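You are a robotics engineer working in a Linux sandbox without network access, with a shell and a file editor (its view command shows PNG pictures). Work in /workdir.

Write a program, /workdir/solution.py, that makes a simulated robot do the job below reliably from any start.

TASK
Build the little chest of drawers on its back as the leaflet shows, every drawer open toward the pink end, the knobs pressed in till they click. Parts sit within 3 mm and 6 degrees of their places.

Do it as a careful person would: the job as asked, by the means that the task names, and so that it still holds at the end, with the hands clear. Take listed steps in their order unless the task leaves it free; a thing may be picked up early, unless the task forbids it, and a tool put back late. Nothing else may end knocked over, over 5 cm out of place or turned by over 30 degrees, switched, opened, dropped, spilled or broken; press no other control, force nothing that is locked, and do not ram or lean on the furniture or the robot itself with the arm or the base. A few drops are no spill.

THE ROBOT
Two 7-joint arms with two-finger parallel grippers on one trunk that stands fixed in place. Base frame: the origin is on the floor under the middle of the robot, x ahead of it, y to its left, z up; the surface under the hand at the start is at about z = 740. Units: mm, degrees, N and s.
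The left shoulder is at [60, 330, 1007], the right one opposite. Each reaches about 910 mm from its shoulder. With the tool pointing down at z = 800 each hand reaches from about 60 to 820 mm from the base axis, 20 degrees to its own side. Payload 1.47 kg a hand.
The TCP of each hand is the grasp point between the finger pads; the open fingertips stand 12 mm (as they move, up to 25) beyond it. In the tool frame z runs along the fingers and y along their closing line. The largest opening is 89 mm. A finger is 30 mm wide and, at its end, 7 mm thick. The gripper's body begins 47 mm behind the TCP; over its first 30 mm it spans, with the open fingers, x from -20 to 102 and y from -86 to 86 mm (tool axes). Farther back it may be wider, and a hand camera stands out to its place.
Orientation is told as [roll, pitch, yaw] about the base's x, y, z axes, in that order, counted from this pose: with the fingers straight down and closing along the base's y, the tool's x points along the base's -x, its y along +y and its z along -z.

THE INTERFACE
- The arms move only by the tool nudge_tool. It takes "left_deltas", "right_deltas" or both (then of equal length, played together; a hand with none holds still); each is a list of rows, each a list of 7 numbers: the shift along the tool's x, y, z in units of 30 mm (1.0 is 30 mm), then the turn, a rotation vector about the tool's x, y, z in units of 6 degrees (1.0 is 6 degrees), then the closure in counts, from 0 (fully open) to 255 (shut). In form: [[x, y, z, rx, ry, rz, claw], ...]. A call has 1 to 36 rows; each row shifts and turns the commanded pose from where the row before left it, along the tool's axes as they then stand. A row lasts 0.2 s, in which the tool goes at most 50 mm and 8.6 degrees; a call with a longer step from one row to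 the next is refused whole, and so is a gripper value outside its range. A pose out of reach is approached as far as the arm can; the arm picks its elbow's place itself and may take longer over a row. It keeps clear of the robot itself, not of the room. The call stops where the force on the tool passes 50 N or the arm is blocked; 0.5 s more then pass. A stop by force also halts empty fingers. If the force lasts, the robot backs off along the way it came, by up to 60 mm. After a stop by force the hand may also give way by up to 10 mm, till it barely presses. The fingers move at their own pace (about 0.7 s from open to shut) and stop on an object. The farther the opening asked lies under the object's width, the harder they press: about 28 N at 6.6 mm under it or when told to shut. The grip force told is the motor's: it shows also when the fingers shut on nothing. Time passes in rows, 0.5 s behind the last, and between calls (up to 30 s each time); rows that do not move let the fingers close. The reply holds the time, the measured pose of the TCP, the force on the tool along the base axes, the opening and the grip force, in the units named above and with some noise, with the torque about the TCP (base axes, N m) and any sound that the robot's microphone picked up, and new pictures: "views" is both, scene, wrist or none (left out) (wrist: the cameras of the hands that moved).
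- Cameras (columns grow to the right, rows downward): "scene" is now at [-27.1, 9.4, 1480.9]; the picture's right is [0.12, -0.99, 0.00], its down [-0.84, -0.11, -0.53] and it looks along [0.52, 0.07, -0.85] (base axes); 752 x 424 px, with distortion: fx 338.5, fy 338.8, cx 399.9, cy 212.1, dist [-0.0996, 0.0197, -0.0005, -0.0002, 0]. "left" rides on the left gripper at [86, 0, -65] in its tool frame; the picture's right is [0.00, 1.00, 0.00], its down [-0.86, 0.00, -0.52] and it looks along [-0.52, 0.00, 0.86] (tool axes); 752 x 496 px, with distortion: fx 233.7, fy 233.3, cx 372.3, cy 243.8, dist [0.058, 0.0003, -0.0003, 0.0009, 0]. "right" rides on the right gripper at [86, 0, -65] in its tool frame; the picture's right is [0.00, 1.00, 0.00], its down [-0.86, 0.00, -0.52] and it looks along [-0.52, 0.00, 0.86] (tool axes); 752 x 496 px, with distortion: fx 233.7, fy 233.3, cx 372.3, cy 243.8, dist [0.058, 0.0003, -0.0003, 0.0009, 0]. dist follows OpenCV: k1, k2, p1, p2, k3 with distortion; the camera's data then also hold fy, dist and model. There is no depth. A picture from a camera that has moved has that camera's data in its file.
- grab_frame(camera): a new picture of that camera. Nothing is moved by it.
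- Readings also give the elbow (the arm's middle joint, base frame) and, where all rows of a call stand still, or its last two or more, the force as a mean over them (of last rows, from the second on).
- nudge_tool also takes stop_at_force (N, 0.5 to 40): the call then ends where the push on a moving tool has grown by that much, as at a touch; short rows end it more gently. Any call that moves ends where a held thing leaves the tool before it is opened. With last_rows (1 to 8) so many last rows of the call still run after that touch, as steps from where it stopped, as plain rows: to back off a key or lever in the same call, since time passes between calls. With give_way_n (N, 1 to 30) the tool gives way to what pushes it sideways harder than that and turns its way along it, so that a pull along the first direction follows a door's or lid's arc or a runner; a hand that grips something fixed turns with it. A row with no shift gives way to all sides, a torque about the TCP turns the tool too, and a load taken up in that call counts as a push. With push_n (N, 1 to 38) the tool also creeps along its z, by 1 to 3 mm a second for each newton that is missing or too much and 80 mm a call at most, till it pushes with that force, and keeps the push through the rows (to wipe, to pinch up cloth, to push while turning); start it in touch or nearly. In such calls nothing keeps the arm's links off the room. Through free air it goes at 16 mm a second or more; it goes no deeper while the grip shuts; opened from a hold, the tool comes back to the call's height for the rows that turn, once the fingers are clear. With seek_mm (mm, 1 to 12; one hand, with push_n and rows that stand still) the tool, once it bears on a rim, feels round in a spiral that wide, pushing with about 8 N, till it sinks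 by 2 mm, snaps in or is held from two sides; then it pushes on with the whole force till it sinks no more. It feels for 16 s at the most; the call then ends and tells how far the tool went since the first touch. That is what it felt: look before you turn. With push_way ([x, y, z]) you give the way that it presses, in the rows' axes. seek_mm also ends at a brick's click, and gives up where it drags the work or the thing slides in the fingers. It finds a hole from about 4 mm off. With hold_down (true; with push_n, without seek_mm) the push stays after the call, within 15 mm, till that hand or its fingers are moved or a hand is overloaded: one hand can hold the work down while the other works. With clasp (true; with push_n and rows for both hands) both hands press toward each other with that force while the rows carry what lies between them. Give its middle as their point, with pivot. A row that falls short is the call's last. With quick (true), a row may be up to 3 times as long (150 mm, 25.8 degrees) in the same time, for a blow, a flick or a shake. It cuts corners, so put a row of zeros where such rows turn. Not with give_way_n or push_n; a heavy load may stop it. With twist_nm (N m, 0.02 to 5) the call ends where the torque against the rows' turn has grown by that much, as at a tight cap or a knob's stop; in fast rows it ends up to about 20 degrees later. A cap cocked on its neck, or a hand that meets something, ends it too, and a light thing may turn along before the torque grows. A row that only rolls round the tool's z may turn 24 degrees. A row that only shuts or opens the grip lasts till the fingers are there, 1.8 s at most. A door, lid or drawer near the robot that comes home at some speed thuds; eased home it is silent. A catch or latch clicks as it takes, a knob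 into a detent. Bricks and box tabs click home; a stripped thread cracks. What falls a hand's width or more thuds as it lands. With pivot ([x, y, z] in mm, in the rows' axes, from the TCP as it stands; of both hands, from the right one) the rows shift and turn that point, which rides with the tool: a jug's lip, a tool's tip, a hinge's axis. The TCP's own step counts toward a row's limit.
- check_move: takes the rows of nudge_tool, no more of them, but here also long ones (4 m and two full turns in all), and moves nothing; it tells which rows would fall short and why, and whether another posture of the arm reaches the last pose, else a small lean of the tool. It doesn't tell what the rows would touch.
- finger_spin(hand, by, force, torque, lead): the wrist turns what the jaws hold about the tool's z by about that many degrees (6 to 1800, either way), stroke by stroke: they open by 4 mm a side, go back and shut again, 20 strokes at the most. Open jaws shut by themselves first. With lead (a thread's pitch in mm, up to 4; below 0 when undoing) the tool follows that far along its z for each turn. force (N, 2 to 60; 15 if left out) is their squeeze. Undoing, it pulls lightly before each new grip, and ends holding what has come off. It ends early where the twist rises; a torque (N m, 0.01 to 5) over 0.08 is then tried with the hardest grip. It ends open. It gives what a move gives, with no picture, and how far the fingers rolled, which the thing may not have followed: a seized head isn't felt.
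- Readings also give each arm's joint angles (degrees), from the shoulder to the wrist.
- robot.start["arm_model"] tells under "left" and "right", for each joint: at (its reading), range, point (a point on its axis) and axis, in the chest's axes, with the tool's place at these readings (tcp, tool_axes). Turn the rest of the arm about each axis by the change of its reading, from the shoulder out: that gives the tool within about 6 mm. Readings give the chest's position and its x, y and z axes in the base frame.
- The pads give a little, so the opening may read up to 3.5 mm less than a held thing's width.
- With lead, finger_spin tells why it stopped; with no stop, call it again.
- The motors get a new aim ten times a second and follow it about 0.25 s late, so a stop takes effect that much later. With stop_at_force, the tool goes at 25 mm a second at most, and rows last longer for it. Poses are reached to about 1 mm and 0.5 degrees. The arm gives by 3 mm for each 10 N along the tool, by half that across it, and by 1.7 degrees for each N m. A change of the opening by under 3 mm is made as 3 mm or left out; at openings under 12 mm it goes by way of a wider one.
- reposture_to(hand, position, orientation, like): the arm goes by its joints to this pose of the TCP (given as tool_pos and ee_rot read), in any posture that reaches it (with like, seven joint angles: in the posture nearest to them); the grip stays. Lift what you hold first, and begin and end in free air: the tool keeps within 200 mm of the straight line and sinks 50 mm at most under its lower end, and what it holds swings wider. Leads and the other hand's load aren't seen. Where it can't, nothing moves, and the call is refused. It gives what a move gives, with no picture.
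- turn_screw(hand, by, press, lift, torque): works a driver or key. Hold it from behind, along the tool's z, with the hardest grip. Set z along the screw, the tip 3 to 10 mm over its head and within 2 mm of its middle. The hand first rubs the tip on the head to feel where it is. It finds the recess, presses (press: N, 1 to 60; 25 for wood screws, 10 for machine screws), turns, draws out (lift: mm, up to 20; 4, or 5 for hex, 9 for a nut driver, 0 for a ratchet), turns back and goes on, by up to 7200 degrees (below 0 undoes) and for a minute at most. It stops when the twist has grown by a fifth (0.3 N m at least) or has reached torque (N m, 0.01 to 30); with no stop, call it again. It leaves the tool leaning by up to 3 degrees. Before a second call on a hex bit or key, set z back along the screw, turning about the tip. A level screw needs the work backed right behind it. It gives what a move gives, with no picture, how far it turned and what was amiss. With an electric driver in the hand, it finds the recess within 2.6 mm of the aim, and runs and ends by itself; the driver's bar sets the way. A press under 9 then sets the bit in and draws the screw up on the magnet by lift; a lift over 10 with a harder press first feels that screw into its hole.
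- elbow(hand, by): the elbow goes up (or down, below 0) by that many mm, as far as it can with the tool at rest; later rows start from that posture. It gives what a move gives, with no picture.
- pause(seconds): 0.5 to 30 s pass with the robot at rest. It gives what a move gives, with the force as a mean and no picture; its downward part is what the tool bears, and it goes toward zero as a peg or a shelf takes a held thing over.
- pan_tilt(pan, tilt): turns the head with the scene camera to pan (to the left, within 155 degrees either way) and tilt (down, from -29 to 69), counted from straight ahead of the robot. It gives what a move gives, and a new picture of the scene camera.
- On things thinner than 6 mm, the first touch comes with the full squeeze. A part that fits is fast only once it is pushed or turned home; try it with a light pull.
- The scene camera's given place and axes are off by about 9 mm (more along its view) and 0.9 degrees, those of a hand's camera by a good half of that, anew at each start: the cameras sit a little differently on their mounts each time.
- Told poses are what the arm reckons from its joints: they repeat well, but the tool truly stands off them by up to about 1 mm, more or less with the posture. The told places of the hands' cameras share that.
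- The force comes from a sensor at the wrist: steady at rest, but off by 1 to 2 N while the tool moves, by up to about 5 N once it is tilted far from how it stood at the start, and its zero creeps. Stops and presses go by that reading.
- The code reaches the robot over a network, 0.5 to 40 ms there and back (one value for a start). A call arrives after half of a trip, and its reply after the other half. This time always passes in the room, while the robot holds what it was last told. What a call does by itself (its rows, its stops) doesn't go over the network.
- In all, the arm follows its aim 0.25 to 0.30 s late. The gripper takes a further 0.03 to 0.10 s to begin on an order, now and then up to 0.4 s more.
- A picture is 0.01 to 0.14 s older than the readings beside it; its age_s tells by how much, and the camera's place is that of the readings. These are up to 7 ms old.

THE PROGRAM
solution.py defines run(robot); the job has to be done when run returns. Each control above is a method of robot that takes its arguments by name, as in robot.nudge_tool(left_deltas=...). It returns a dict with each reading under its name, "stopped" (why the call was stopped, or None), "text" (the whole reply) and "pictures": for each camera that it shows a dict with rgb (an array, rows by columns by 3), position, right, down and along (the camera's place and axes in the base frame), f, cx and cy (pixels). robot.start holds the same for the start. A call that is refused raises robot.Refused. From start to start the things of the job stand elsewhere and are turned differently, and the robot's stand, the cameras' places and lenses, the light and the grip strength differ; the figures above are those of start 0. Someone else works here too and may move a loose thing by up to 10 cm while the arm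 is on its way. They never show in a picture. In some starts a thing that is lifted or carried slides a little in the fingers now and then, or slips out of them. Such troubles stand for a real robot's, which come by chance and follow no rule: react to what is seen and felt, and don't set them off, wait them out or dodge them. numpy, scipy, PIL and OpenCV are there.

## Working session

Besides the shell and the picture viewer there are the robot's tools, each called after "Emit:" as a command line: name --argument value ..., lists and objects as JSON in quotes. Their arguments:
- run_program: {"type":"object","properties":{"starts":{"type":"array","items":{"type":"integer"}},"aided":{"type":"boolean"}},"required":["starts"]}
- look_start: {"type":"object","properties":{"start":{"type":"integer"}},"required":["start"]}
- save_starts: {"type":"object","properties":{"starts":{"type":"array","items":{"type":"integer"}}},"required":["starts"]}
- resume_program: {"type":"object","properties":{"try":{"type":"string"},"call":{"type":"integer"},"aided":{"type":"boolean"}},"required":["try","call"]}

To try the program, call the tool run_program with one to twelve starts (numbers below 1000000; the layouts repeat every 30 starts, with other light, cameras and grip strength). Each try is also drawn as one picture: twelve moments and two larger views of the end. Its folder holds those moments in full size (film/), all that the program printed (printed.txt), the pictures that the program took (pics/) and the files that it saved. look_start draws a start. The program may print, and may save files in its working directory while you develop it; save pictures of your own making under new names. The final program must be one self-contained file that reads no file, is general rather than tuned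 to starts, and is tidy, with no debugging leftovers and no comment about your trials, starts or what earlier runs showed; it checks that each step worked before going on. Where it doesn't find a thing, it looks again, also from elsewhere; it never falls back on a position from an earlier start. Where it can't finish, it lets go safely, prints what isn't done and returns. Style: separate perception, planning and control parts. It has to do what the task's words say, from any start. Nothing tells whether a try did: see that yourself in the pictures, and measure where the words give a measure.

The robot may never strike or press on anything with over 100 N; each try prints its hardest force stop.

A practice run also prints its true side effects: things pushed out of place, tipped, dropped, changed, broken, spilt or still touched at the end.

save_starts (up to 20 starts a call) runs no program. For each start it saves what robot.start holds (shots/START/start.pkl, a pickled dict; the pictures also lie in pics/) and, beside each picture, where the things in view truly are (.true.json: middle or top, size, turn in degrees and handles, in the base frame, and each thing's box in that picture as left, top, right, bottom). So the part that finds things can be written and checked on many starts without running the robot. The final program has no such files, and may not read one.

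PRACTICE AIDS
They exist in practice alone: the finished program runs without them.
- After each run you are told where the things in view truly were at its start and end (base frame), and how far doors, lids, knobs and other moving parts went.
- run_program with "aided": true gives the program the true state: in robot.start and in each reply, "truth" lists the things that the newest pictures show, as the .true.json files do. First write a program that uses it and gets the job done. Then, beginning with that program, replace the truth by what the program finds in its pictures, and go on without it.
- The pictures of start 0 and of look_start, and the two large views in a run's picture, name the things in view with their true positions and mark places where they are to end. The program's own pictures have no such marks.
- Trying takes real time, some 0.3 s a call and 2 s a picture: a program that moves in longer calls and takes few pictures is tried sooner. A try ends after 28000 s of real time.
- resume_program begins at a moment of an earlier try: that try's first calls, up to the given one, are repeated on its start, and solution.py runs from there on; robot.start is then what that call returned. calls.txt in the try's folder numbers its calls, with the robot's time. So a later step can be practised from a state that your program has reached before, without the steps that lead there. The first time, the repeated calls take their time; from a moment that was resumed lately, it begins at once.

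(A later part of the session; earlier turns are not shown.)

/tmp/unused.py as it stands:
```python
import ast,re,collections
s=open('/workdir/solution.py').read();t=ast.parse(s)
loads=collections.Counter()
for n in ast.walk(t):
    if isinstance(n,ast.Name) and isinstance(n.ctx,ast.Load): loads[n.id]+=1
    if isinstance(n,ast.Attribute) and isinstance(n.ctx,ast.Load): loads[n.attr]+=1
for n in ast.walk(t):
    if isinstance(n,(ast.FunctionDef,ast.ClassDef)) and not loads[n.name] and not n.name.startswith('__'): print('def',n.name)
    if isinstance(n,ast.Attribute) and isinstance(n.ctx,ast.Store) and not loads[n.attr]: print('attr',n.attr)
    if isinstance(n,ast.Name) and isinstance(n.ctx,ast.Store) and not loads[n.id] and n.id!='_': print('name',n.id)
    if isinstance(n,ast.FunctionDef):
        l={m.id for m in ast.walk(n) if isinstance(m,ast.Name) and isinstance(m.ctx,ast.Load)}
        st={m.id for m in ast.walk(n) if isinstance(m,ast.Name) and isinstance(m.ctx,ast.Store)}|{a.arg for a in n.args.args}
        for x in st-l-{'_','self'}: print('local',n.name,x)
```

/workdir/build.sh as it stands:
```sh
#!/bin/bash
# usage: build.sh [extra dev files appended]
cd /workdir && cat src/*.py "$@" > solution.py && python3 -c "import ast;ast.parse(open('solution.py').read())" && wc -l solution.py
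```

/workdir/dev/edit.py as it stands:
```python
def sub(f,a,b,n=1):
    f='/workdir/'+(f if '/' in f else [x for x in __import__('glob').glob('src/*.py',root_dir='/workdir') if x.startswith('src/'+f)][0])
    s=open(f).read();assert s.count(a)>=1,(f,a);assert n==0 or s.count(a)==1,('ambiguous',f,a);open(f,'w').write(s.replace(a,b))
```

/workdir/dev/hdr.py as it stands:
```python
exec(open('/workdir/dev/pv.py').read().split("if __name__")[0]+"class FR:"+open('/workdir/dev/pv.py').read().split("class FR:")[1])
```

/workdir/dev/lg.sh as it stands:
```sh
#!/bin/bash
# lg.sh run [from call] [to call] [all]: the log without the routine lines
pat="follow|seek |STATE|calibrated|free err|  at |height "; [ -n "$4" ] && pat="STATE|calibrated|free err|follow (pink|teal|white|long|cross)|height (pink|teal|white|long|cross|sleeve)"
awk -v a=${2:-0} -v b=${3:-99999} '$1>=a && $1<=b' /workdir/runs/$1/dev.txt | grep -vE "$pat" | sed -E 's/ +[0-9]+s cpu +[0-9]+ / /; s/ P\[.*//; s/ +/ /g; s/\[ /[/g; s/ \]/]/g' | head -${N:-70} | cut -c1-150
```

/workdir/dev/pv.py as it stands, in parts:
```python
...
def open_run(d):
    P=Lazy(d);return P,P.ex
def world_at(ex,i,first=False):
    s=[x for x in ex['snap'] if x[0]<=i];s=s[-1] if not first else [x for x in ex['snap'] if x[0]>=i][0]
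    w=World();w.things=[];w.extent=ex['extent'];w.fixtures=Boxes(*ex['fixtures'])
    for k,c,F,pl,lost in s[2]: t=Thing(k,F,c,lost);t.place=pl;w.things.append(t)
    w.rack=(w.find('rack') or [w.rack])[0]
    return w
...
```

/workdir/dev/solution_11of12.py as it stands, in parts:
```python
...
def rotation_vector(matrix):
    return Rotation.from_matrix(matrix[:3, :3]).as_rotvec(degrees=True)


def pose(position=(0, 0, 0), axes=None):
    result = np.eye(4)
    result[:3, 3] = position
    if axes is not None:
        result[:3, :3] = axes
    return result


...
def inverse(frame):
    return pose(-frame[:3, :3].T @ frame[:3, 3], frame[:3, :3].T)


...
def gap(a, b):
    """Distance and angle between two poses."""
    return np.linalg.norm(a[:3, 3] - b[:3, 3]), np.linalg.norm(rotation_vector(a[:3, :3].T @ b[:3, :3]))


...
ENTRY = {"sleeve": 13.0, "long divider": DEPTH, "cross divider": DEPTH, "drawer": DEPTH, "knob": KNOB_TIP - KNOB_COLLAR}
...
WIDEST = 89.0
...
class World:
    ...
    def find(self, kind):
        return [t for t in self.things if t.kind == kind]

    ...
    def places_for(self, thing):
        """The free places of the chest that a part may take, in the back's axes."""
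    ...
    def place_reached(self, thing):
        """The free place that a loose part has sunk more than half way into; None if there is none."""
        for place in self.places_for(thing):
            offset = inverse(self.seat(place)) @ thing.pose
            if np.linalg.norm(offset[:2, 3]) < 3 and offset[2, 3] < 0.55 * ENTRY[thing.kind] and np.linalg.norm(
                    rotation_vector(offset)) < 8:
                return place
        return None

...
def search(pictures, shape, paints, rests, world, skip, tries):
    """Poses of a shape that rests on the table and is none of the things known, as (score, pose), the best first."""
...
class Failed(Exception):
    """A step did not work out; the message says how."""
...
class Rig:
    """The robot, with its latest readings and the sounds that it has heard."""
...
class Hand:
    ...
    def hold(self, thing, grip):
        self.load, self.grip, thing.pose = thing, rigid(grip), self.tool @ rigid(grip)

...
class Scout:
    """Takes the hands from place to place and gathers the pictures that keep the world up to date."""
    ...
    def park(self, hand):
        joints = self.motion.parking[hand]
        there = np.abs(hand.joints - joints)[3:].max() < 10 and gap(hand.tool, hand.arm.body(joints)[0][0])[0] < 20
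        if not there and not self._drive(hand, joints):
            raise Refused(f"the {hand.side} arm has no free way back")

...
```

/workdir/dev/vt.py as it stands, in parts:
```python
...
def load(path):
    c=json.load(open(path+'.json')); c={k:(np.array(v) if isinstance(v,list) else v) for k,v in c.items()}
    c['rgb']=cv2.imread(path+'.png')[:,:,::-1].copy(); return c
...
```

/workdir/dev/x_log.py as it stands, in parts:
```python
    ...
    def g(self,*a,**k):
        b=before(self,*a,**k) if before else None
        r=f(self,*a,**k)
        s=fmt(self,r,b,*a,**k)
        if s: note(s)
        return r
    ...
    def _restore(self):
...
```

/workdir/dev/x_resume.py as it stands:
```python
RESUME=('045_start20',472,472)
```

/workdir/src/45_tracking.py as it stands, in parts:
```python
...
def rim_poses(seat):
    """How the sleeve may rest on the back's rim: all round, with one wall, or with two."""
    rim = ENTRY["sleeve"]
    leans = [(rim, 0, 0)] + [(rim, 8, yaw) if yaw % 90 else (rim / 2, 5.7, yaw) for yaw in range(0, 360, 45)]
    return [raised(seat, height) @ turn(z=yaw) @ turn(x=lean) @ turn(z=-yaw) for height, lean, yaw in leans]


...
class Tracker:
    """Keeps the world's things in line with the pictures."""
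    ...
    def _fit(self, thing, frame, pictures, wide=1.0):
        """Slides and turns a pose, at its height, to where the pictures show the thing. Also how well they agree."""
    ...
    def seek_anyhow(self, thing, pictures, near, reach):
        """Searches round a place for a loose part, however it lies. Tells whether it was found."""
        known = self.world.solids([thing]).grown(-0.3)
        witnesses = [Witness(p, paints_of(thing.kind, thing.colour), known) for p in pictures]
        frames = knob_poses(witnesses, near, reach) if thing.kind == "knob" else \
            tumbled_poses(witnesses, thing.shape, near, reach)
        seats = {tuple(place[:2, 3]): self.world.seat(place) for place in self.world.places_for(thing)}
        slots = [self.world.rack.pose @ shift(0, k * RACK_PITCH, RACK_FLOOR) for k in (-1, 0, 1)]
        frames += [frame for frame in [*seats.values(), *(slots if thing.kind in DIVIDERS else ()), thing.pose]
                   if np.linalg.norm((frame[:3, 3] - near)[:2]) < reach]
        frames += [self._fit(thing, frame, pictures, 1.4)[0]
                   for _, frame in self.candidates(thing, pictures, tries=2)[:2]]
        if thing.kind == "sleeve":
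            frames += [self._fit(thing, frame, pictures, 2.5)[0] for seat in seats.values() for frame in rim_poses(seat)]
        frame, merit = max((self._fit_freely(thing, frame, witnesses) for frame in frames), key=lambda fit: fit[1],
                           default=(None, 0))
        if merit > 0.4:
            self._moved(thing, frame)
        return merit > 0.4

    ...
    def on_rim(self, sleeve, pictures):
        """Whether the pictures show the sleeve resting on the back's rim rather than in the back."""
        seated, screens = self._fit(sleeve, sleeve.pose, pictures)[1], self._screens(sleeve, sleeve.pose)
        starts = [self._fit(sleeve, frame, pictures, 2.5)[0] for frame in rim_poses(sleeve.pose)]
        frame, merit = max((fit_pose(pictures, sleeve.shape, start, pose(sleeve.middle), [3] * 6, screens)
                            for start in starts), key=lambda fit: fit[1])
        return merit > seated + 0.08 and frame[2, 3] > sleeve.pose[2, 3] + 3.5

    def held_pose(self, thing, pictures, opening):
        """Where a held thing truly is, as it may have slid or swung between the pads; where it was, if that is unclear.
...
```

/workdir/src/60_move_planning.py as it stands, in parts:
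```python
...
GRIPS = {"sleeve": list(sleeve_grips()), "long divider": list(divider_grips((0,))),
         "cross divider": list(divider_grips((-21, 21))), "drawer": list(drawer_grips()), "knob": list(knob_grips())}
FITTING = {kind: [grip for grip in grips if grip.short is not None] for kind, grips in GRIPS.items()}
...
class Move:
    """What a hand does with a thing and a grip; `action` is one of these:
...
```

```bash
cd /workdir && python3 - <<'EOF'
exec(open('/workdir/dev/edit.py').read())
sub('45','''        if thing.kind == "sleeve":
            frames += [self._fit(thing, frame, pictures, 2.5)[0] for seat in seats.values() for frame in rim_poses(seat)]
''','''        for seat in seats.values() if thing.kind == "sleeve" else ():
            frames += [self._fit(thing, frame, pictures, 2.5)[0] for frame in rim_poses(seat)]
''')
sub('25','''        """The free place that a loose part has sunk more than half way into; None if there is none."""
''','''        """The free place that a loose part has sunk so far into that it can be pressed home; None if there is none."""
        proud = 3.0 if thing.kind == "sleeve" else 0.55 * ENTRY[thing.kind]
''')
sub('25','''offset[2, 3] < 0.55 * ENTRY[thing.kind] and np.linalg.norm(
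                    rotation_vector(offset)) < 8:''','''offset[2, 3] < proud and np.linalg.norm(rotation_vector(offset)) < 8:''')
EOF
awk 'length>120' src/*.py
cat > /tmp/fa.py <<'EOF'
exec(open('/workdir/dev/hdr.py').read())
import re
n=0;bad=[];D=[];T=[]
for f in sorted(glob.glob('runs/*/dev.txt'))[-95:]:
    d=os.path.dirname(f);L=open(f).read().split('PLAN build in long')[0].splitlines()
    H=[int(re.search(r' p(\d+)',l)[1]) for l in L if 'height sleeve' in l];G=[int(re.search(r' p(\d+)',l)[1]) for l in L if 'held1 sleeve' in l]
    if len(H)!=2 or not G: continue
    try: P,ex=open_run(d);P[H[1]]
    except Exception as e: continue
    n+=1
    for i,ps in ((H[0],[H[0]]),(H[1],[H[1]-1,H[1]])):
        w=world_at(ex,i)
        if len(w.chest)==2 and Tracker(w).on_rim(w.base,[P[k] for k in ps]): bad.append((d,i))
    w=world_at(ex,G[0]);s=w.find('sleeve')[0];t=time.time();F=Tracker(w).held_pose(s,[P[G[0]]],4.8);D.append(gap(F,s.pose));T.append(time.time()-t)
print(n,'runs; false rim alarms',bad,'held max',np.max(D,0),'slow',sum(t>2 for t in T))
EOF
timeout 560 python3 /tmp/fa.py
cat > dev/x_r164.py <<'EOF'

def _Ri4(self,robot):
    class W:
        start={**_R['readings'],**robot.start};Refused=robot.Refused
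        def __getattr__(s,k): return getattr(robot,k)
    _Ri(self,W());_state['rig']=self
Rig.__init__=_Ri4
def _restore2(self):
    _restore(self);_state['began']=True
    j=_state['job'];w=j.world;h=j.rig.hands[0]
    for x in j.rig.hands: x.aim=x.tool;x.claw=255*(1-x.opening/WIDEST) if x.opening>8 else 255
    s=w.find('sleeve')[0];g=GRIPS['sleeve'][12]
    if 4<h.opening<8: h.hold(s,inverse(g.tool));j.move=Move('build in',0,s,h,g)
    else: s.place=w.places_for(s)[0];s.pose=w.find('back')[0].pose@s.place
    if h.opening<=4:
        d=w.find('long divider')[0];g=FITTING['long divider'][0];h.hold(d,inverse(g.tool));j.move=Move('build in',0,d,h,g)
        self.park(h);raise Failed('test of giving up')
Scout.survey=_restore2
STOP_AFTER='long divider'
EOF
python3 -c "
import pickle;print(list(pickle.load(open('runs/061_start164/state.pkl','rb'))['states']))"
echo "RESUME=('061_start164',31,47)" > dev/x_resume.py; ./build.sh dev/x_resume.py dev/x_common.py dev/x_log.py dev/x_r164.py
```

```text
            if np.linalg.norm(offset[:2, 3]) < 3 and offset[2, 3] < proud and np.linalg.norm(rotation_vector(offset)) < 8:
33 runs; false rim alarms [] held max [1.43 0.39] slow 13
[31]
3186 solution.py
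```

Emit:
resume_program --try "runs/060_start164" --call 47 --aided true

```text
start 164: the program ran to its end; ended at 198 s after 57 calls; force stops 0; side effects: none; picture: runs/062_start164/film.png
truly, at the start (base frame, mm): gold chest back middle [597.0, 136.0, 748.0], turned 9.0 degrees; blue chest sleeve middle [462.0, 345.0, 770.0], turned -165.0 degrees; two-slot divider middle [639.0, 300.0, 776.0], turned -90.0 degrees; one-slot divider middle [676.0, 300.0, 776.0], turned -90.0 degrees; one-slot divider middle [712.0, 300.0, 776.0], turned -90.0 degrees; pink little drawer middle [427.0, 64.0, 770.0], turned -166.0 degrees; pink little drawer middle [627.0, -15.0, 770.0], turned -109.0 degrees; white little drawer middle [445.0, -23.0, 770.0], turned 25.0 degrees; white little drawer middle [491.0, -123.0, 770.0], turned -62.0 degrees; teal little drawer middle [501.0, -218.0, 770.0], turned 46.0 degrees; teal little drawer middle [588.0, -162.0, 770.0], turned 12.0 degrees; drawer knob middle [633.0, -83.0, 747.0], turned 54.0 degrees; drawer knob middle [565.0, -107.0, 747.0], turned -97.0 degrees; drawer knob middle [790.0, -150.0, 747.0], turned -174.0 degrees; drawer knob middle [530.0, 13.0, 747.0], turned 58.0 degrees; drawer knob middle [835.0, -211.0, 747.0], turned -178.0 degrees
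truly, at the end (base frame, mm): gold chest back middle [597.0, 135.0, 748.0], turned 9.0 degrees; blue chest sleeve middle [597.0, 135.0, 773.0], turned -171.0 degrees; two-slot divider middle [597.0, 134.0, 773.0], turned -81.0 degrees; one-slot divider middle [676.0, 300.0, 776.0], turned -90.0 degrees; one-slot divider middle [712.0, 300.0, 776.0], turned -90.0 degrees; pink little drawer middle [427.0, 64.0, 770.0], turned -166.0 degrees; pink little drawer middle [627.0, -15.0, 770.0], turned -109.0 degrees; white little drawer middle [445.0, -23.0, 770.0], turned 25.0 degrees; white little drawer middle [491.0, -123.0, 770.0], turned -62.0 degrees; teal little drawer middle [501.0, -218.0, 770.0], turned 46.0 degrees; teal little drawer middle [588.0, -162.0, 770.0], turned 12.0 degrees; drawer knob middle [633.0, -83.0, 747.0], turned 54.0 degrees; drawer knob middle [740.0, 286.0, 747.0], turned -98.0 degrees; drawer knob middle [565.0, -107.0, 747.0], turned -97.0 degrees; drawer knob middle [790.0, -150.0, 747.0], turned -174.0 degrees; drawer knob middle [530.0, 13.0, 747.0], turned 58.0 degrees
Not built in: pink drawer, pink drawer, teal drawer, teal drawer, white drawer, white drawer, cross divider, cross divider, knob, knob, knob, knob, knob, knob.
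```

Emit:
resume_program --try "runs/060_start164" --call 94 --aided true

```text
start 164: the program ran to its end; ended at 345 s after 91 calls; force stops 0; side effects: none; picture: runs/063_start164/film.png
truly, at the start (base frame, mm): gold chest back middle [597.0, 136.0, 748.0], turned 9.0 degrees; blue chest sleeve middle [462.0, 345.0, 770.0], turned -165.0 degrees; two-slot divider middle [639.0, 300.0, 776.0], turned -90.0 degrees; one-slot divider middle [676.0, 300.0, 776.0], turned -90.0 degrees; one-slot divider middle [712.0, 300.0, 776.0], turned -90.0 degrees; pink little drawer middle [427.0, 64.0, 770.0], turned -166.0 degrees; pink little drawer middle [627.0, -15.0, 770.0], turned -109.0 degrees; white little drawer middle [445.0, -23.0, 770.0], turned 25.0 degrees; white little drawer middle [491.0, -123.0, 770.0], turned -62.0 degrees; teal little drawer middle [501.0, -218.0, 770.0], turned 46.0 degrees; teal little drawer middle [588.0, -162.0, 770.0], turned 12.0 degrees; drawer knob middle [633.0, -83.0, 747.0], turned 54.0 degrees; drawer knob middle [565.0, -107.0, 747.0], turned -97.0 degrees; drawer knob middle [790.0, -150.0, 747.0], turned -174.0 degrees; drawer knob middle [530.0, 13.0, 747.0], turned 58.0 degrees; drawer knob middle [835.0, -211.0, 747.0], turned -178.0 degrees
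truly, at the end (base frame, mm): gold chest back middle [597.0, 139.0, 748.0], turned 10.0 degrees; blue chest sleeve middle [597.0, 140.0, 773.0], turned -169.0 degrees; two-slot divider middle [597.0, 140.0, 773.0], turned -79.0 degrees; one-slot divider middle [676.0, 300.0, 776.0], turned -90.0 degrees; one-slot divider middle [712.0, 300.0, 776.0], turned -90.0 degrees; pink little drawer middle [427.0, 64.0, 770.0], turned -166.0 degrees; pink little drawer middle [627.0, -15.0, 770.0], turned -109.0 degrees; white little drawer middle [445.0, -23.0, 770.0], turned 25.0 degrees; white little drawer middle [491.0, -123.0, 770.0], turned -62.0 degrees; teal little drawer middle [501.0, -218.0, 770.0], turned 46.0 degrees; teal little drawer middle [588.0, -162.0, 770.0], turned 12.0 degrees; drawer knob middle [633.0, -83.0, 747.0], turned 54.0 degrees; drawer knob middle [565.0, -107.0, 747.0], turned -97.0 degrees; drawer knob middle [790.0, -150.0, 747.0], turned -174.0 degrees; drawer knob middle [530.0, 13.0, 747.0], turned 58.0 degrees; drawer knob middle [835.0, -211.0, 747.0], turned -178.0 degrees
Setback: the sleeve rests on the back's rim
Not built in: pink drawer, pink drawer, teal drawer, teal drawer, white drawer, white drawer, cross divider, cross divider, knob, knob, knob, knob, knob, knob.
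```

Emit:
resume_program --try "runs/060_start164" --call 112 --aided true

```text
start 164: the program ran to its end; ended at 220 s after 13 calls; force stops 0; side effects: none; picture: runs/064_start164/film.png
truly, at the start (base frame, mm): gold chest back middle [597.0, 136.0, 748.0], turned 9.0 degrees; blue chest sleeve middle [462.0, 345.0, 770.0], turned -165.0 degrees; two-slot divider middle [639.0, 300.0, 776.0], turned -90.0 degrees; one-slot divider middle [676.0, 300.0, 776.0], turned -90.0 degrees; one-slot divider middle [712.0, 300.0, 776.0], turned -90.0 degrees; pink little drawer middle [427.0, 64.0, 770.0], turned -166.0 degrees; pink little drawer middle [627.0, -15.0, 770.0], turned -109.0 degrees; white little drawer middle [445.0, -23.0, 770.0], turned 25.0 degrees; white little drawer middle [491.0, -123.0, 770.0], turned -62.0 degrees; teal little drawer middle [501.0, -218.0, 770.0], turned 46.0 degrees; teal little drawer middle [588.0, -162.0, 770.0], turned 12.0 degrees; drawer knob middle [633.0, -83.0, 747.0], turned 54.0 degrees; drawer knob middle [565.0, -107.0, 747.0], turned -97.0 degrees; drawer knob middle [790.0, -150.0, 747.0], turned -174.0 degrees; drawer knob middle [530.0, 13.0, 747.0], turned 58.0 degrees; drawer knob middle [835.0, -211.0, 747.0], turned -178.0 degrees
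truly, at the end (base frame, mm): gold chest back middle [597.0, 139.0, 748.0], turned 10.0 degrees; blue chest sleeve middle [597.0, 137.0, 780.0], turned -169.0 degrees; two-slot divider middle [536.0, 286.0, 770.0], turned 90.0 degrees; one-slot divider middle [676.0, 300.0, 776.0], turned -90.0 degrees; one-slot divider middle [712.0, 300.0, 776.0], turned -90.0 degrees; pink little drawer middle [427.0, 64.0, 770.0], turned -166.0 degrees; pink little drawer middle [627.0, -15.0, 770.0], turned -109.0 degrees; white little drawer middle [445.0, -23.0, 770.0], turned 25.0 degrees; white little drawer middle [491.0, -123.0, 770.0], turned -62.0 degrees; teal little drawer middle [501.0, -218.0, 770.0], turned 46.0 degrees; teal little drawer middle [588.0, -162.0, 770.0], turned 12.0 degrees; drawer knob middle [633.0, -83.0, 747.0], turned 54.0 degrees; drawer knob middle [565.0, -107.0, 747.0], turned -97.0 degrees; drawer knob middle [790.0, -150.0, 747.0], turned -174.0 degrees; drawer knob middle [530.0, 13.0, 747.0], turned 58.0 degrees; drawer knob middle [835.0, -211.0, 747.0], turned -178.0 degrees
Stopped: test of giving up
Not built in: pink drawer, pink drawer, teal drawer, teal drawer, white drawer, white drawer, long divider, cross divider, cross divider, knob, knob, knob, knob, knob, knob.
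```

```bash
cd /workdir && python3 - <<'EOF'
exec(open('/workdir/dev/edit.py').read())
sub('25','''            if np.linalg.norm(offset[:2, 3]) < 3 and offset[2, 3] < proud and np.linalg.norm(rotation_vector(offset)) < 8:''','''            aside, askew = np.linalg.norm(offset[:2, 3]), np.linalg.norm(rotation_vector(offset))
            if aside < 3 and askew < 8 and offset[2, 3] < proud:''')
EOF
awk 'length>120' src/*.py; N=14 dev/lg.sh 062_start164 0 999 | cut -c1-120; echo "MovePlanner.putting_away=lambda *a:None" > /tmp/x_none.py; ./build.sh dev/x_resume.py dev/x_common.py dev/x_log.py dev/x_r164.py /tmp/x_none.py
```

```text
 47 p-1 PLAN build in sleeve [596.94 135.73 826.42] left g12 c0.0 place [0. 0.] 0
 49 p0 held1 sleeve d[0.58 1.29 20.42 -4.25 0.09 -0.03] terr [-0.02 0.34 -1.12] 0.4
 51 p1 held1 sleeve d[0.06 -0.08 0.15 -0.41 0.06 -0.03] terr [-0.79 0.27 -0.72] 0.5
 65 p4 PLAN build in long divider [639.02 299.73 776.] left g0 c0.0 place [0. 0.] 90
 73 p6 shut 2.8 g21.1
 82 p8 held2 long divider d[0.02 -0.19 -0.49 0. 0.01 0.06] terr [-0.26 -0.31 0.88] 0.2
 85 p10 held2 long divider d[-0.08 0.05 0.54 -0.03 -0.06 -0.01] terr [0.36 0.08 0.04] 0.2
 104 p13 END 331 MB ['pink drawer', 'pink drawer', 'teal drawer', 'teal drawer', 'white drawer', 'white drawer', 'cross 
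3188 solution.py
```

Emit:
resume_program --try "runs/060_start164" --call 112 --aided true

```text
start 164: the program ran to its end; ended at 213 s after 6 calls; force stops 0; side effects: none; picture: runs/065_start164/film.png
truly, at the start (base frame, mm): gold chest back middle [597.0, 136.0, 748.0], turned 9.0 degrees; blue chest sleeve middle [462.0, 345.0, 770.0], turned -165.0 degrees; two-slot divider middle [639.0, 300.0, 776.0], turned -90.0 degrees; one-slot divider middle [676.0, 300.0, 776.0], turned -90.0 degrees; one-slot divider middle [712.0, 300.0, 776.0], turned -90.0 degrees; pink little drawer middle [427.0, 64.0, 770.0], turned -166.0 degrees; pink little drawer middle [627.0, -15.0, 770.0], turned -109.0 degrees; white little drawer middle [445.0, -23.0, 770.0], turned 25.0 degrees; white little drawer middle [491.0, -123.0, 770.0], turned -62.0 degrees; teal little drawer middle [501.0, -218.0, 770.0], turned 46.0 degrees; teal little drawer middle [588.0, -162.0, 770.0], turned 12.0 degrees; drawer knob middle [633.0, -83.0, 747.0], turned 54.0 degrees; drawer knob middle [565.0, -107.0, 747.0], turned -97.0 degrees; drawer knob middle [790.0, -150.0, 747.0], turned -174.0 degrees; drawer knob middle [530.0, 13.0, 747.0], turned 58.0 degrees; drawer knob middle [835.0, -211.0, 747.0], turned -178.0 degrees
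truly, at the end (base frame, mm): gold chest back middle [597.0, 139.0, 748.0], turned 10.0 degrees; blue chest sleeve middle [597.0, 137.0, 780.0], turned -169.0 degrees; two-slot divider middle [428.0, 315.0, 741.0], turned -90.0 degrees; one-slot divider middle [676.0, 300.0, 776.0], turned -90.0 degrees; one-slot divider middle [712.0, 300.0, 776.0], turned -90.0 degrees; pink little drawer middle [427.0, 64.0, 770.0], turned -166.0 degrees; pink little drawer middle [627.0, -15.0, 770.0], turned -109.0 degrees; white little drawer middle [445.0, -23.0, 770.0], turned 25.0 degrees; white little drawer middle [491.0, -123.0, 770.0], turned -62.0 degrees; teal little drawer middle [501.0, -218.0, 770.0], turned 46.0 degrees; teal little drawer middle [588.0, -162.0, 770.0], turned 12.0 degrees; drawer knob middle [633.0, -83.0, 747.0], turned 54.0 degrees; drawer knob middle [740.0, 286.0, 747.0], turned -98.0 degrees; drawer knob middle [565.0, -107.0, 747.0], turned -97.0 degrees; drawer knob middle [790.0, -150.0, 747.0], turned -174.0 degrees; drawer knob middle [530.0, 13.0, 747.0], turned 58.0 degrees
Stopped: test of giving up
Not built in: pink drawer, pink drawer, teal drawer, teal drawer, white drawer, white drawer, long divider, cross divider, cross divider, knob, knob, knob, knob, knob, knob.
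```

```bash
cd /workdir && ./build.sh; python3 /tmp/unused.py; md5sum solution.py; grep -n "open(\|truth\|pickle\|np.save\|imwrite\|RESUME" solution.py
```

```text
2997 solution.py
def run
61d378728266dc28fb525d377c7f92df  solution.py
```

Emit:
run_program --starts '[166,167,168,169,170,171]'

```text
start 166: the program ran to its end; ended at 988 s after 572 calls; force stops 0; side effects: none; picture: runs/066_start166/film.png
truly, at the start (base frame, mm): gold chest back middle [512.0, 178.0, 748.0], turned 76.0 degrees; blue chest sleeve middle [319.0, 246.0, 770.0], turned -60.0 degrees; two-slot divider middle [489.0, 350.0, 776.0], turned -90.0 degrees; one-slot divider middle [526.0, 350.0, 776.0], turned -90.0 degrees; one-slot divider middle [562.0, 350.0, 776.0], turned -90.0 degrees; pink little drawer middle [328.0, -127.0, 770.0], turned -170.0 degrees; pink little drawer middle [480.0, 29.0, 770.0], turned -75.0 degrees; white little drawer middle [289.0, -229.0, 770.0], turned -32.0 degrees; white little drawer middle [293.0, 7.0, 770.0], turned -96.0 degrees; teal little drawer middle [250.0, -138.0, 770.0], turned -174.0 degrees; teal little drawer middle [398.0, -8.0, 770.0], turned -45.0 degrees; drawer knob middle [303.0, 119.0, 747.0], turned 5.0 degrees; drawer knob middle [452.0, -91.0, 747.0], turned -177.0 degrees; drawer knob middle [597.0, -67.0, 747.0], turned 153.0 degrees; drawer knob middle [433.0, -127.0, 747.0], turned -43.0 degrees; drawer knob middle [588.0, -192.0, 747.0], turned 13.0 degrees
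truly, at the end (base frame, mm): gold chest back middle [512.0, 178.0, 748.0], turned 77.0 degrees; blue chest sleeve middle [513.0, 179.0, 773.0], turned -103.0 degrees; two-slot divider middle [513.0, 178.0, 773.0], turned -13.0 degrees; one-slot divider middle [534.0, 173.0, 773.0], turned 76.0 degrees; one-slot divider middle [492.0, 184.0, 773.0], turned -104.0 degrees; pink little drawer middle [562.0, 197.0, 773.0], turned 76.0 degrees; pink little drawer middle [548.0, 139.0, 773.0], turned 76.0 degrees; white little drawer middle [521.0, 207.0, 773.0], turned 77.0 degrees; white little drawer middle [507.0, 150.0, 773.0], turned 77.0 degrees; teal little drawer middle [479.0, 218.0, 773.0], turned 77.0 degrees; teal little drawer middle [465.0, 159.0, 773.0], turned 76.0 degrees; drawer knob middle [507.0, 150.0, 808.0], turned 151.0 degrees; drawer knob middle [562.0, 197.0, 808.0], turned -103.0 degrees; drawer knob middle [479.0, 218.0, 808.0], turned -177.0 degrees; drawer knob middle [521.0, 207.0, 808.0], turned 167.0 degrees; drawer knob middle [465.0, 159.0, 808.0], turned -94.0 degrees
The chest is built.

start 167: the program ran to its end; ended at 1112 s after 617 calls; force stops 0; side effects: none; picture: runs/066_start167/film.png
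truly, at the start (base frame, mm): gold chest back middle [425.0, 114.0, 748.0], turned -12.0 degrees; blue chest sleeve middle [366.0, 368.0, 770.0], turned -172.0 degrees; two-slot divider middle [539.0, 300.0, 776.0], turned -90.0 degrees; one-slot divider middle [576.0, 300.0, 776.0], turned -90.0 degrees; one-slot divider middle [612.0, 300.0, 776.0], turned -90.0 degrees; pink little drawer middle [295.0, -112.0, 770.0], turned -124.0 degrees; pink little drawer middle [510.0, -16.0, 770.0], turned -105.0 degrees; white little drawer middle [325.0, -19.0, 770.0], turned -17.0 degrees; white little drawer middle [409.0, -22.0, 770.0], turned -78.0 degrees; teal little drawer middle [487.0, -104.0, 770.0], turned -87.0 degrees; teal little drawer middle [458.0, -216.0, 770.0], turned 64.0 degrees; drawer knob middle [631.0, 144.0, 747.0], turned 133.0 degrees; drawer knob middle [537.0, -255.0, 747.0], turned 143.0 degrees; drawer knob middle [630.0, -107.0, 747.0], turned -51.0 degrees; drawer knob middle [654.0, -193.0, 747.0], turned 26.0 degrees; drawer knob middle [437.0, -119.0, 747.0], turned 0.0 degrees
truly, at the end (base frame, mm): gold chest back middle [428.0, 115.0, 748.0], turned -10.0 degrees; blue chest sleeve middle [428.0, 115.0, 773.0], turned 170.0 degrees; two-slot divider middle [428.0, 115.0, 773.0], turned 80.0 degrees; one-slot divider middle [424.0, 93.0, 773.0], turned 170.0 degrees; one-slot divider middle [432.0, 136.0, 773.0], turned -10.0 degrees; pink little drawer middle [465.0, 153.0, 773.0], turned 170.0 degrees; pink little drawer middle [406.0, 163.0, 773.0], turned 170.0 degrees; white little drawer middle [398.0, 119.0, 773.0], turned 170.0 degrees; white little drawer middle [458.0, 110.0, 773.0], turned 170.0 degrees;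 teal little drawer middle [449.0, 67.0, 773.0], turned 171.0 degrees; teal little drawer middle [392.0, 77.0, 773.0], turned 170.0 degrees; drawer knob middle [449.0, 67.0, 808.0], turned -118.0 degrees; drawer knob middle [406.0, 163.0, 808.0], turned -171.0 degrees; drawer knob middle [392.0, 77.0, 808.0], turned -45.0 degrees; drawer knob middle [458.0, 110.0, 808.0], turned -55.0 degrees; drawer knob middle [398.0, 119.0, 808.0], turned -85.0 degrees
The chest is built.

start 168: the program ran to its end; ended at 983 s after 572 calls; force stops 0; side effects: none; picture: runs/066_start168/film.png
truly, at the start (base frame, mm): gold chest back middle [396.0, 205.0, 748.0], turned 176.0 degrees; blue chest sleeve middle [359.0, 417.0, 770.0], turned -149.0 degrees; two-slot divider middle [489.0, 400.0, 776.0], turned -90.0 degrees; one-slot divider middle [526.0, 400.0, 776.0], turned -90.0 degrees; one-slot divider middle [562.0, 400.0, 776.0], turned -90.0 degrees; pink little drawer middle [260.0, 85.0, 770.0], turned 140.0 degrees; pink little drawer middle [411.0, 52.0, 770.0], turned -92.0 degrees; white little drawer middle [351.0, 31.0, 770.0], turned -96.0 degrees; white little drawer middle [434.0, -38.0, 770.0], turned -87.0 degrees; teal little drawer middle [351.0, -124.0, 770.0], turned -168.0 degrees; teal little drawer middle [476.0, -159.0, 770.0], turned -90.0 degrees; drawer knob middle [628.0, -111.0, 747.0], turned -173.0 degrees; drawer knob middle [597.0, -201.0, 747.0], turned -1.0 degrees; drawer knob middle [478.0, 25.0, 747.0], turned 34.0 degrees; drawer knob middle [424.0, -138.0, 747.0], turned 7.0 degrees; drawer knob middle [551.0, 177.0, 747.0], turned 105.0 degrees
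truly, at the end (base frame, mm): gold chest back middle [398.0, 205.0, 748.0], turned 177.0 degrees; blue chest sleeve middle [398.0, 206.0, 773.0], turned 177.0 degrees; two-slot divider middle [398.0, 206.0, 773.0], turned 87.0 degrees; one-slot divider middle [400.0, 227.0, 773.0], turned -3.0 degrees; one-slot divider middle [397.0, 184.0, 773.0], turned -3.0 degrees; pink little drawer middle [371.0, 251.0, 773.0], turned 176.0 degrees; pink little drawer middle [431.0, 247.0, 773.0], turned 177.0 degrees; white little drawer middle [427.0, 204.0, 773.0], turned 176.0 degrees; white little drawer middle [368.0, 207.0, 773.0], turned 177.0 degrees; teal little drawer middle [426.0, 161.0, 773.0], turned 177.0 degrees; teal little drawer middle [366.0, 165.0, 773.0], turned 177.0 degrees; drawer knob middle [368.0, 207.0, 808.0], turned -169.0 degrees; drawer knob middle [366.0, 165.0, 808.0], turned -48.0 degrees; drawer knob middle [431.0, 247.0, 808.0], turned 57.0 degrees; drawer knob middle [427.0, 204.0, 808.0], turned -79.0 degrees; drawer knob middle [371.0, 251.0, 808.0], turned -154.0 degrees
The chest is built.

start 169: the program ran to its end; ended at 1252 s after 747 calls; force stops 0; side effects: none; picture: runs/066_start169/film.png
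truly, at the start (base frame, mm): gold chest back middle [550.0, 180.0, 748.0], turned 4.0 degrees; blue chest sleeve middle [433.0, 365.0, 770.0], turned -27.0 degrees; two-slot divider middle [589.0, 350.0, 776.0], turned -90.0 degrees; one-slot divider middle [626.0, 350.0, 776.0], turned -90.0 degrees; one-slot divider middle [662.0, 350.0, 776.0], turned -90.0 degrees; pink little drawer middle [451.0, 36.0, 770.0], turned 53.0 degrees; pink little drawer middle [520.0, 15.0, 770.0], turned -94.0 degrees; white little drawer middle [504.0, -154.0, 770.0], turned -95.0 degrees; white little drawer middle [588.0, -26.0, 770.0], turned 162.0 degrees; teal little drawer middle [378.0, -56.0, 770.0], turned 70.0 degrees; teal little drawer middle [590.0, -134.0, 770.0], turned -122.0 degrees; drawer knob middle [699.0, 237.0, 747.0], turned 68.0 degrees; drawer knob middle [584.0, 53.0, 747.0], turned -19.0 degrees; drawer knob middle [691.0, 85.0, 747.0], turned -174.0 degrees; drawer knob middle [666.0, 122.0, 747.0], turned -71.0 degrees; drawer knob middle [696.0, 180.0, 747.0], turned 63.0 degrees
truly, at the end (base frame, mm): gold chest back middle [551.0, 183.0, 748.0], turned 4.0 degrees; blue chest sleeve middle [552.0, 183.0, 773.0], turned 4.0 degrees; two-slot divider middle [552.0, 183.0, 773.0], turned 94.0 degrees; one-slot divider middle [550.0, 205.0, 773.0], turned 4.0 degrees; one-slot divider middle [553.0, 161.0, 773.0], turned 4.0 degrees; pink little drawer middle [525.0, 138.0, 773.0], turned 4.0 degrees; pink little drawer middle [584.0, 142.0, 773.0], turned 4.0 degrees; white little drawer middle [582.0, 184.0, 773.0], turned 4.0 degrees; white little drawer middle [524.0, 181.0, 773.0], turned 4.0 degrees; teal little drawer middle [578.0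, 229.0, 773.0], turned 4.0 degrees; teal little drawer middle [521.0, 225.0, 773.0], turned 4.0 degrees; drawer knob middle [582.0, 184.0, 808.0], turned -85.0 degrees; drawer knob middle [578.0, 229.0, 808.0], turned -180.0 degrees; drawer knob middle [521.0, 225.0, 808.0], turned -170.0 degrees; drawer knob middle [584.0, 142.0, 808.0], turned -68.0 degrees; drawer knob middle [525.0, 138.0, 808.0], turned -89.0 degrees
Setback: the white drawer is not where it was
The chest is built.

start 170: the program ran to its end; ended at 990 s after 564 calls; force stops 0; side effects: none; picture: runs/066_start170/film.png
truly, at the start (base frame, mm): gold chest back middle [420.0, 208.0, 748.0], turned -107.0 degrees; blue chest sleeve middle [346.0, 408.0, 770.0], turned 84.0 degrees; two-slot divider middle [489.0, 400.0, 776.0], turned -90.0 degrees; one-slot divider middle [526.0, 400.0, 776.0], turned -90.0 degrees; one-slot divider middle [562.0, 400.0, 776.0], turned -90.0 degrees; pink little drawer middle [287.0, 68.0, 770.0], turned -129.0 degrees; pink little drawer middle [481.0, 63.0, 770.0], turned -26.0 degrees; white little drawer middle [319.0, -15.0, 770.0], turned -110.0 degrees; white little drawer middle [403.0, 1.0, 770.0], turned -105.0 degrees; teal little drawer middle [286.0, -117.0, 770.0], turned -110.0 degrees; teal little drawer middle [467.0, -100.0, 770.0], turned -90.0 degrees; drawer knob middle [364.0, -98.0, 747.0], turned 152.0 degrees; drawer knob middle [514.0, -92.0, 747.0], turned 70.0 degrees; drawer knob middle [564.0, 309.0, 747.0], turned 116.0 degrees; drawer knob middle [564.0, 198.0, 747.0], turned 17.0 degrees; drawer knob middle [433.0, -159.0, 747.0], turned -9.0 degrees
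truly, at the end (base frame, mm): gold chest back middle [422.0, 209.0, 748.0], turned -107.0 degrees; blue chest sleeve middle [422.0, 209.0, 773.0], turned 73.0 degrees; two-slot divider middle [423.0, 208.0, 773.0], turned -17.0 degrees; one-slot divider middle [402.0, 215.0, 773.0], turned 73.0 degrees; one-slot divider middle [443.0, 202.0, 773.0], turned -107.0 degrees; pink little drawer middle [472.0, 224.0, 773.0], turned 73.0 degrees; pink little drawer middle [455.0, 168.0, 773.0], turned 73.0 degrees; white little drawer middle [431.0, 238.0, 773.0], turned 73.0 degrees; white little drawer middle [414.0, 180.0, 773.0], turned 73.0 degrees; teal little drawer middle [389.0, 250.0, 773.0], turned 73.0 degrees; teal little drawer middle [373.0, 192.0, 773.0], turned 73.0 degrees; drawer knob middle [431.0, 238.0, 808.0], turned -106.0 degrees; drawer knob middle [455.0, 168.0, 808.0], turned -94.0 degrees; drawer knob middle [472.0, 224.0, 808.0], turned -77.0 degrees; drawer knob middle [414.0, 180.0, 808.0], turned -73.0 degrees; drawer knob middle [373.0, 192.0, 808.0], turned -59.0 degrees
Setback: the pink drawer is not where it was
The chest is built.

start 171: the program ran to its end; ended at 1168 s after 655 calls; force stops 0; side effects: none; picture: runs/066_start171/film.png
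truly, at the start (base frame, mm): gold chest back middle [583.0, 211.0, 748.0], turned -95.0 degrees; blue chest sleeve middle [449.0, 386.0, 770.0], turned 62.0 degrees; two-slot divider middle [589.0, 400.0, 776.0], turned -90.0 degrees; one-slot divider middle [626.0, 400.0, 776.0], turned -90.0 degrees; one-slot divider middle [662.0, 400.0, 776.0], turned -90.0 degrees; pink little drawer middle [410.0, 103.0, 770.0], turned -19.0 degrees; pink little drawer middle [500.0, 66.0, 770.0], turned -104.0 degrees; white little drawer middle [425.0, -4.0, 770.0], turned 9.0 degrees; white little drawer middle [550.0, -40.0, 770.0], turned -31.0 degrees; teal little drawer middle [453.0, -119.0, 770.0], turned -109.0 degrees; teal little drawer middle [517.0, -111.0, 770.0], turned -91.0 degrees; drawer knob middle [765.0, -33.0, 747.0], turned -178.0 degrees; drawer knob middle [468.0, -185.0, 747.0], turned 17.0 degrees; drawer knob middle [592.0, 73.0, 747.0], turned -141.0 degrees; drawer knob middle [713.0, -97.0, 747.0], turned -13.0 degrees; drawer knob middle [683.0, -196.0, 747.0], turned -12.0 degrees
truly, at the end (base frame, mm): gold chest back middle [583.0, 211.0, 748.0], turned -95.0 degrees; blue chest sleeve middle [582.0, 210.0, 773.0], turned 85.0 degrees; two-slot divider middle [582.0, 210.0, 773.0], turned 175.0 degrees; one-slot divider middle [561.0, 212.0, 773.0], turned -95.0 degrees; one-slot divider middle [604.0, 208.0, 773.0], turned -95.0 degrees; pink little drawer middle [623.0, 177.0, 773.0], turned 85.0 degrees; pink little drawer middle [628.0, 235.0, 773.0], turned 85.0 degrees; white little drawer middle [580.0, 181.0, 773.0], turned 85.0 degrees; white little drawer middle [584.0, 240.0, 773.0], turned 85.0 degrees; teal little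 drawer middle [537.0, 185.0, 773.0], turned 85.0 degrees; teal little drawer middle [543.0, 244.0, 773.0], turned 84.0 degrees; drawer knob middle [543.0, 244.0, 808.0], turned -170.0 degrees; drawer knob middle [628.0, 235.0, 808.0], turned -95.0 degrees; drawer knob middle [584.0, 240.0, 808.0], turned 131.0 degrees; drawer knob middle [623.0, 177.0, 808.0], turned -78.0 degrees; drawer knob middle [580.0, 181.0, 808.0], turned -74.0 degrees
Setback: the long divider slipped out
Setback: the teal drawer is not where it was
Setback: the left arm was stopped on its way: stopped (left hand): the held thing left the tool; the commanded pose is now the measured one
The chest is built.
```

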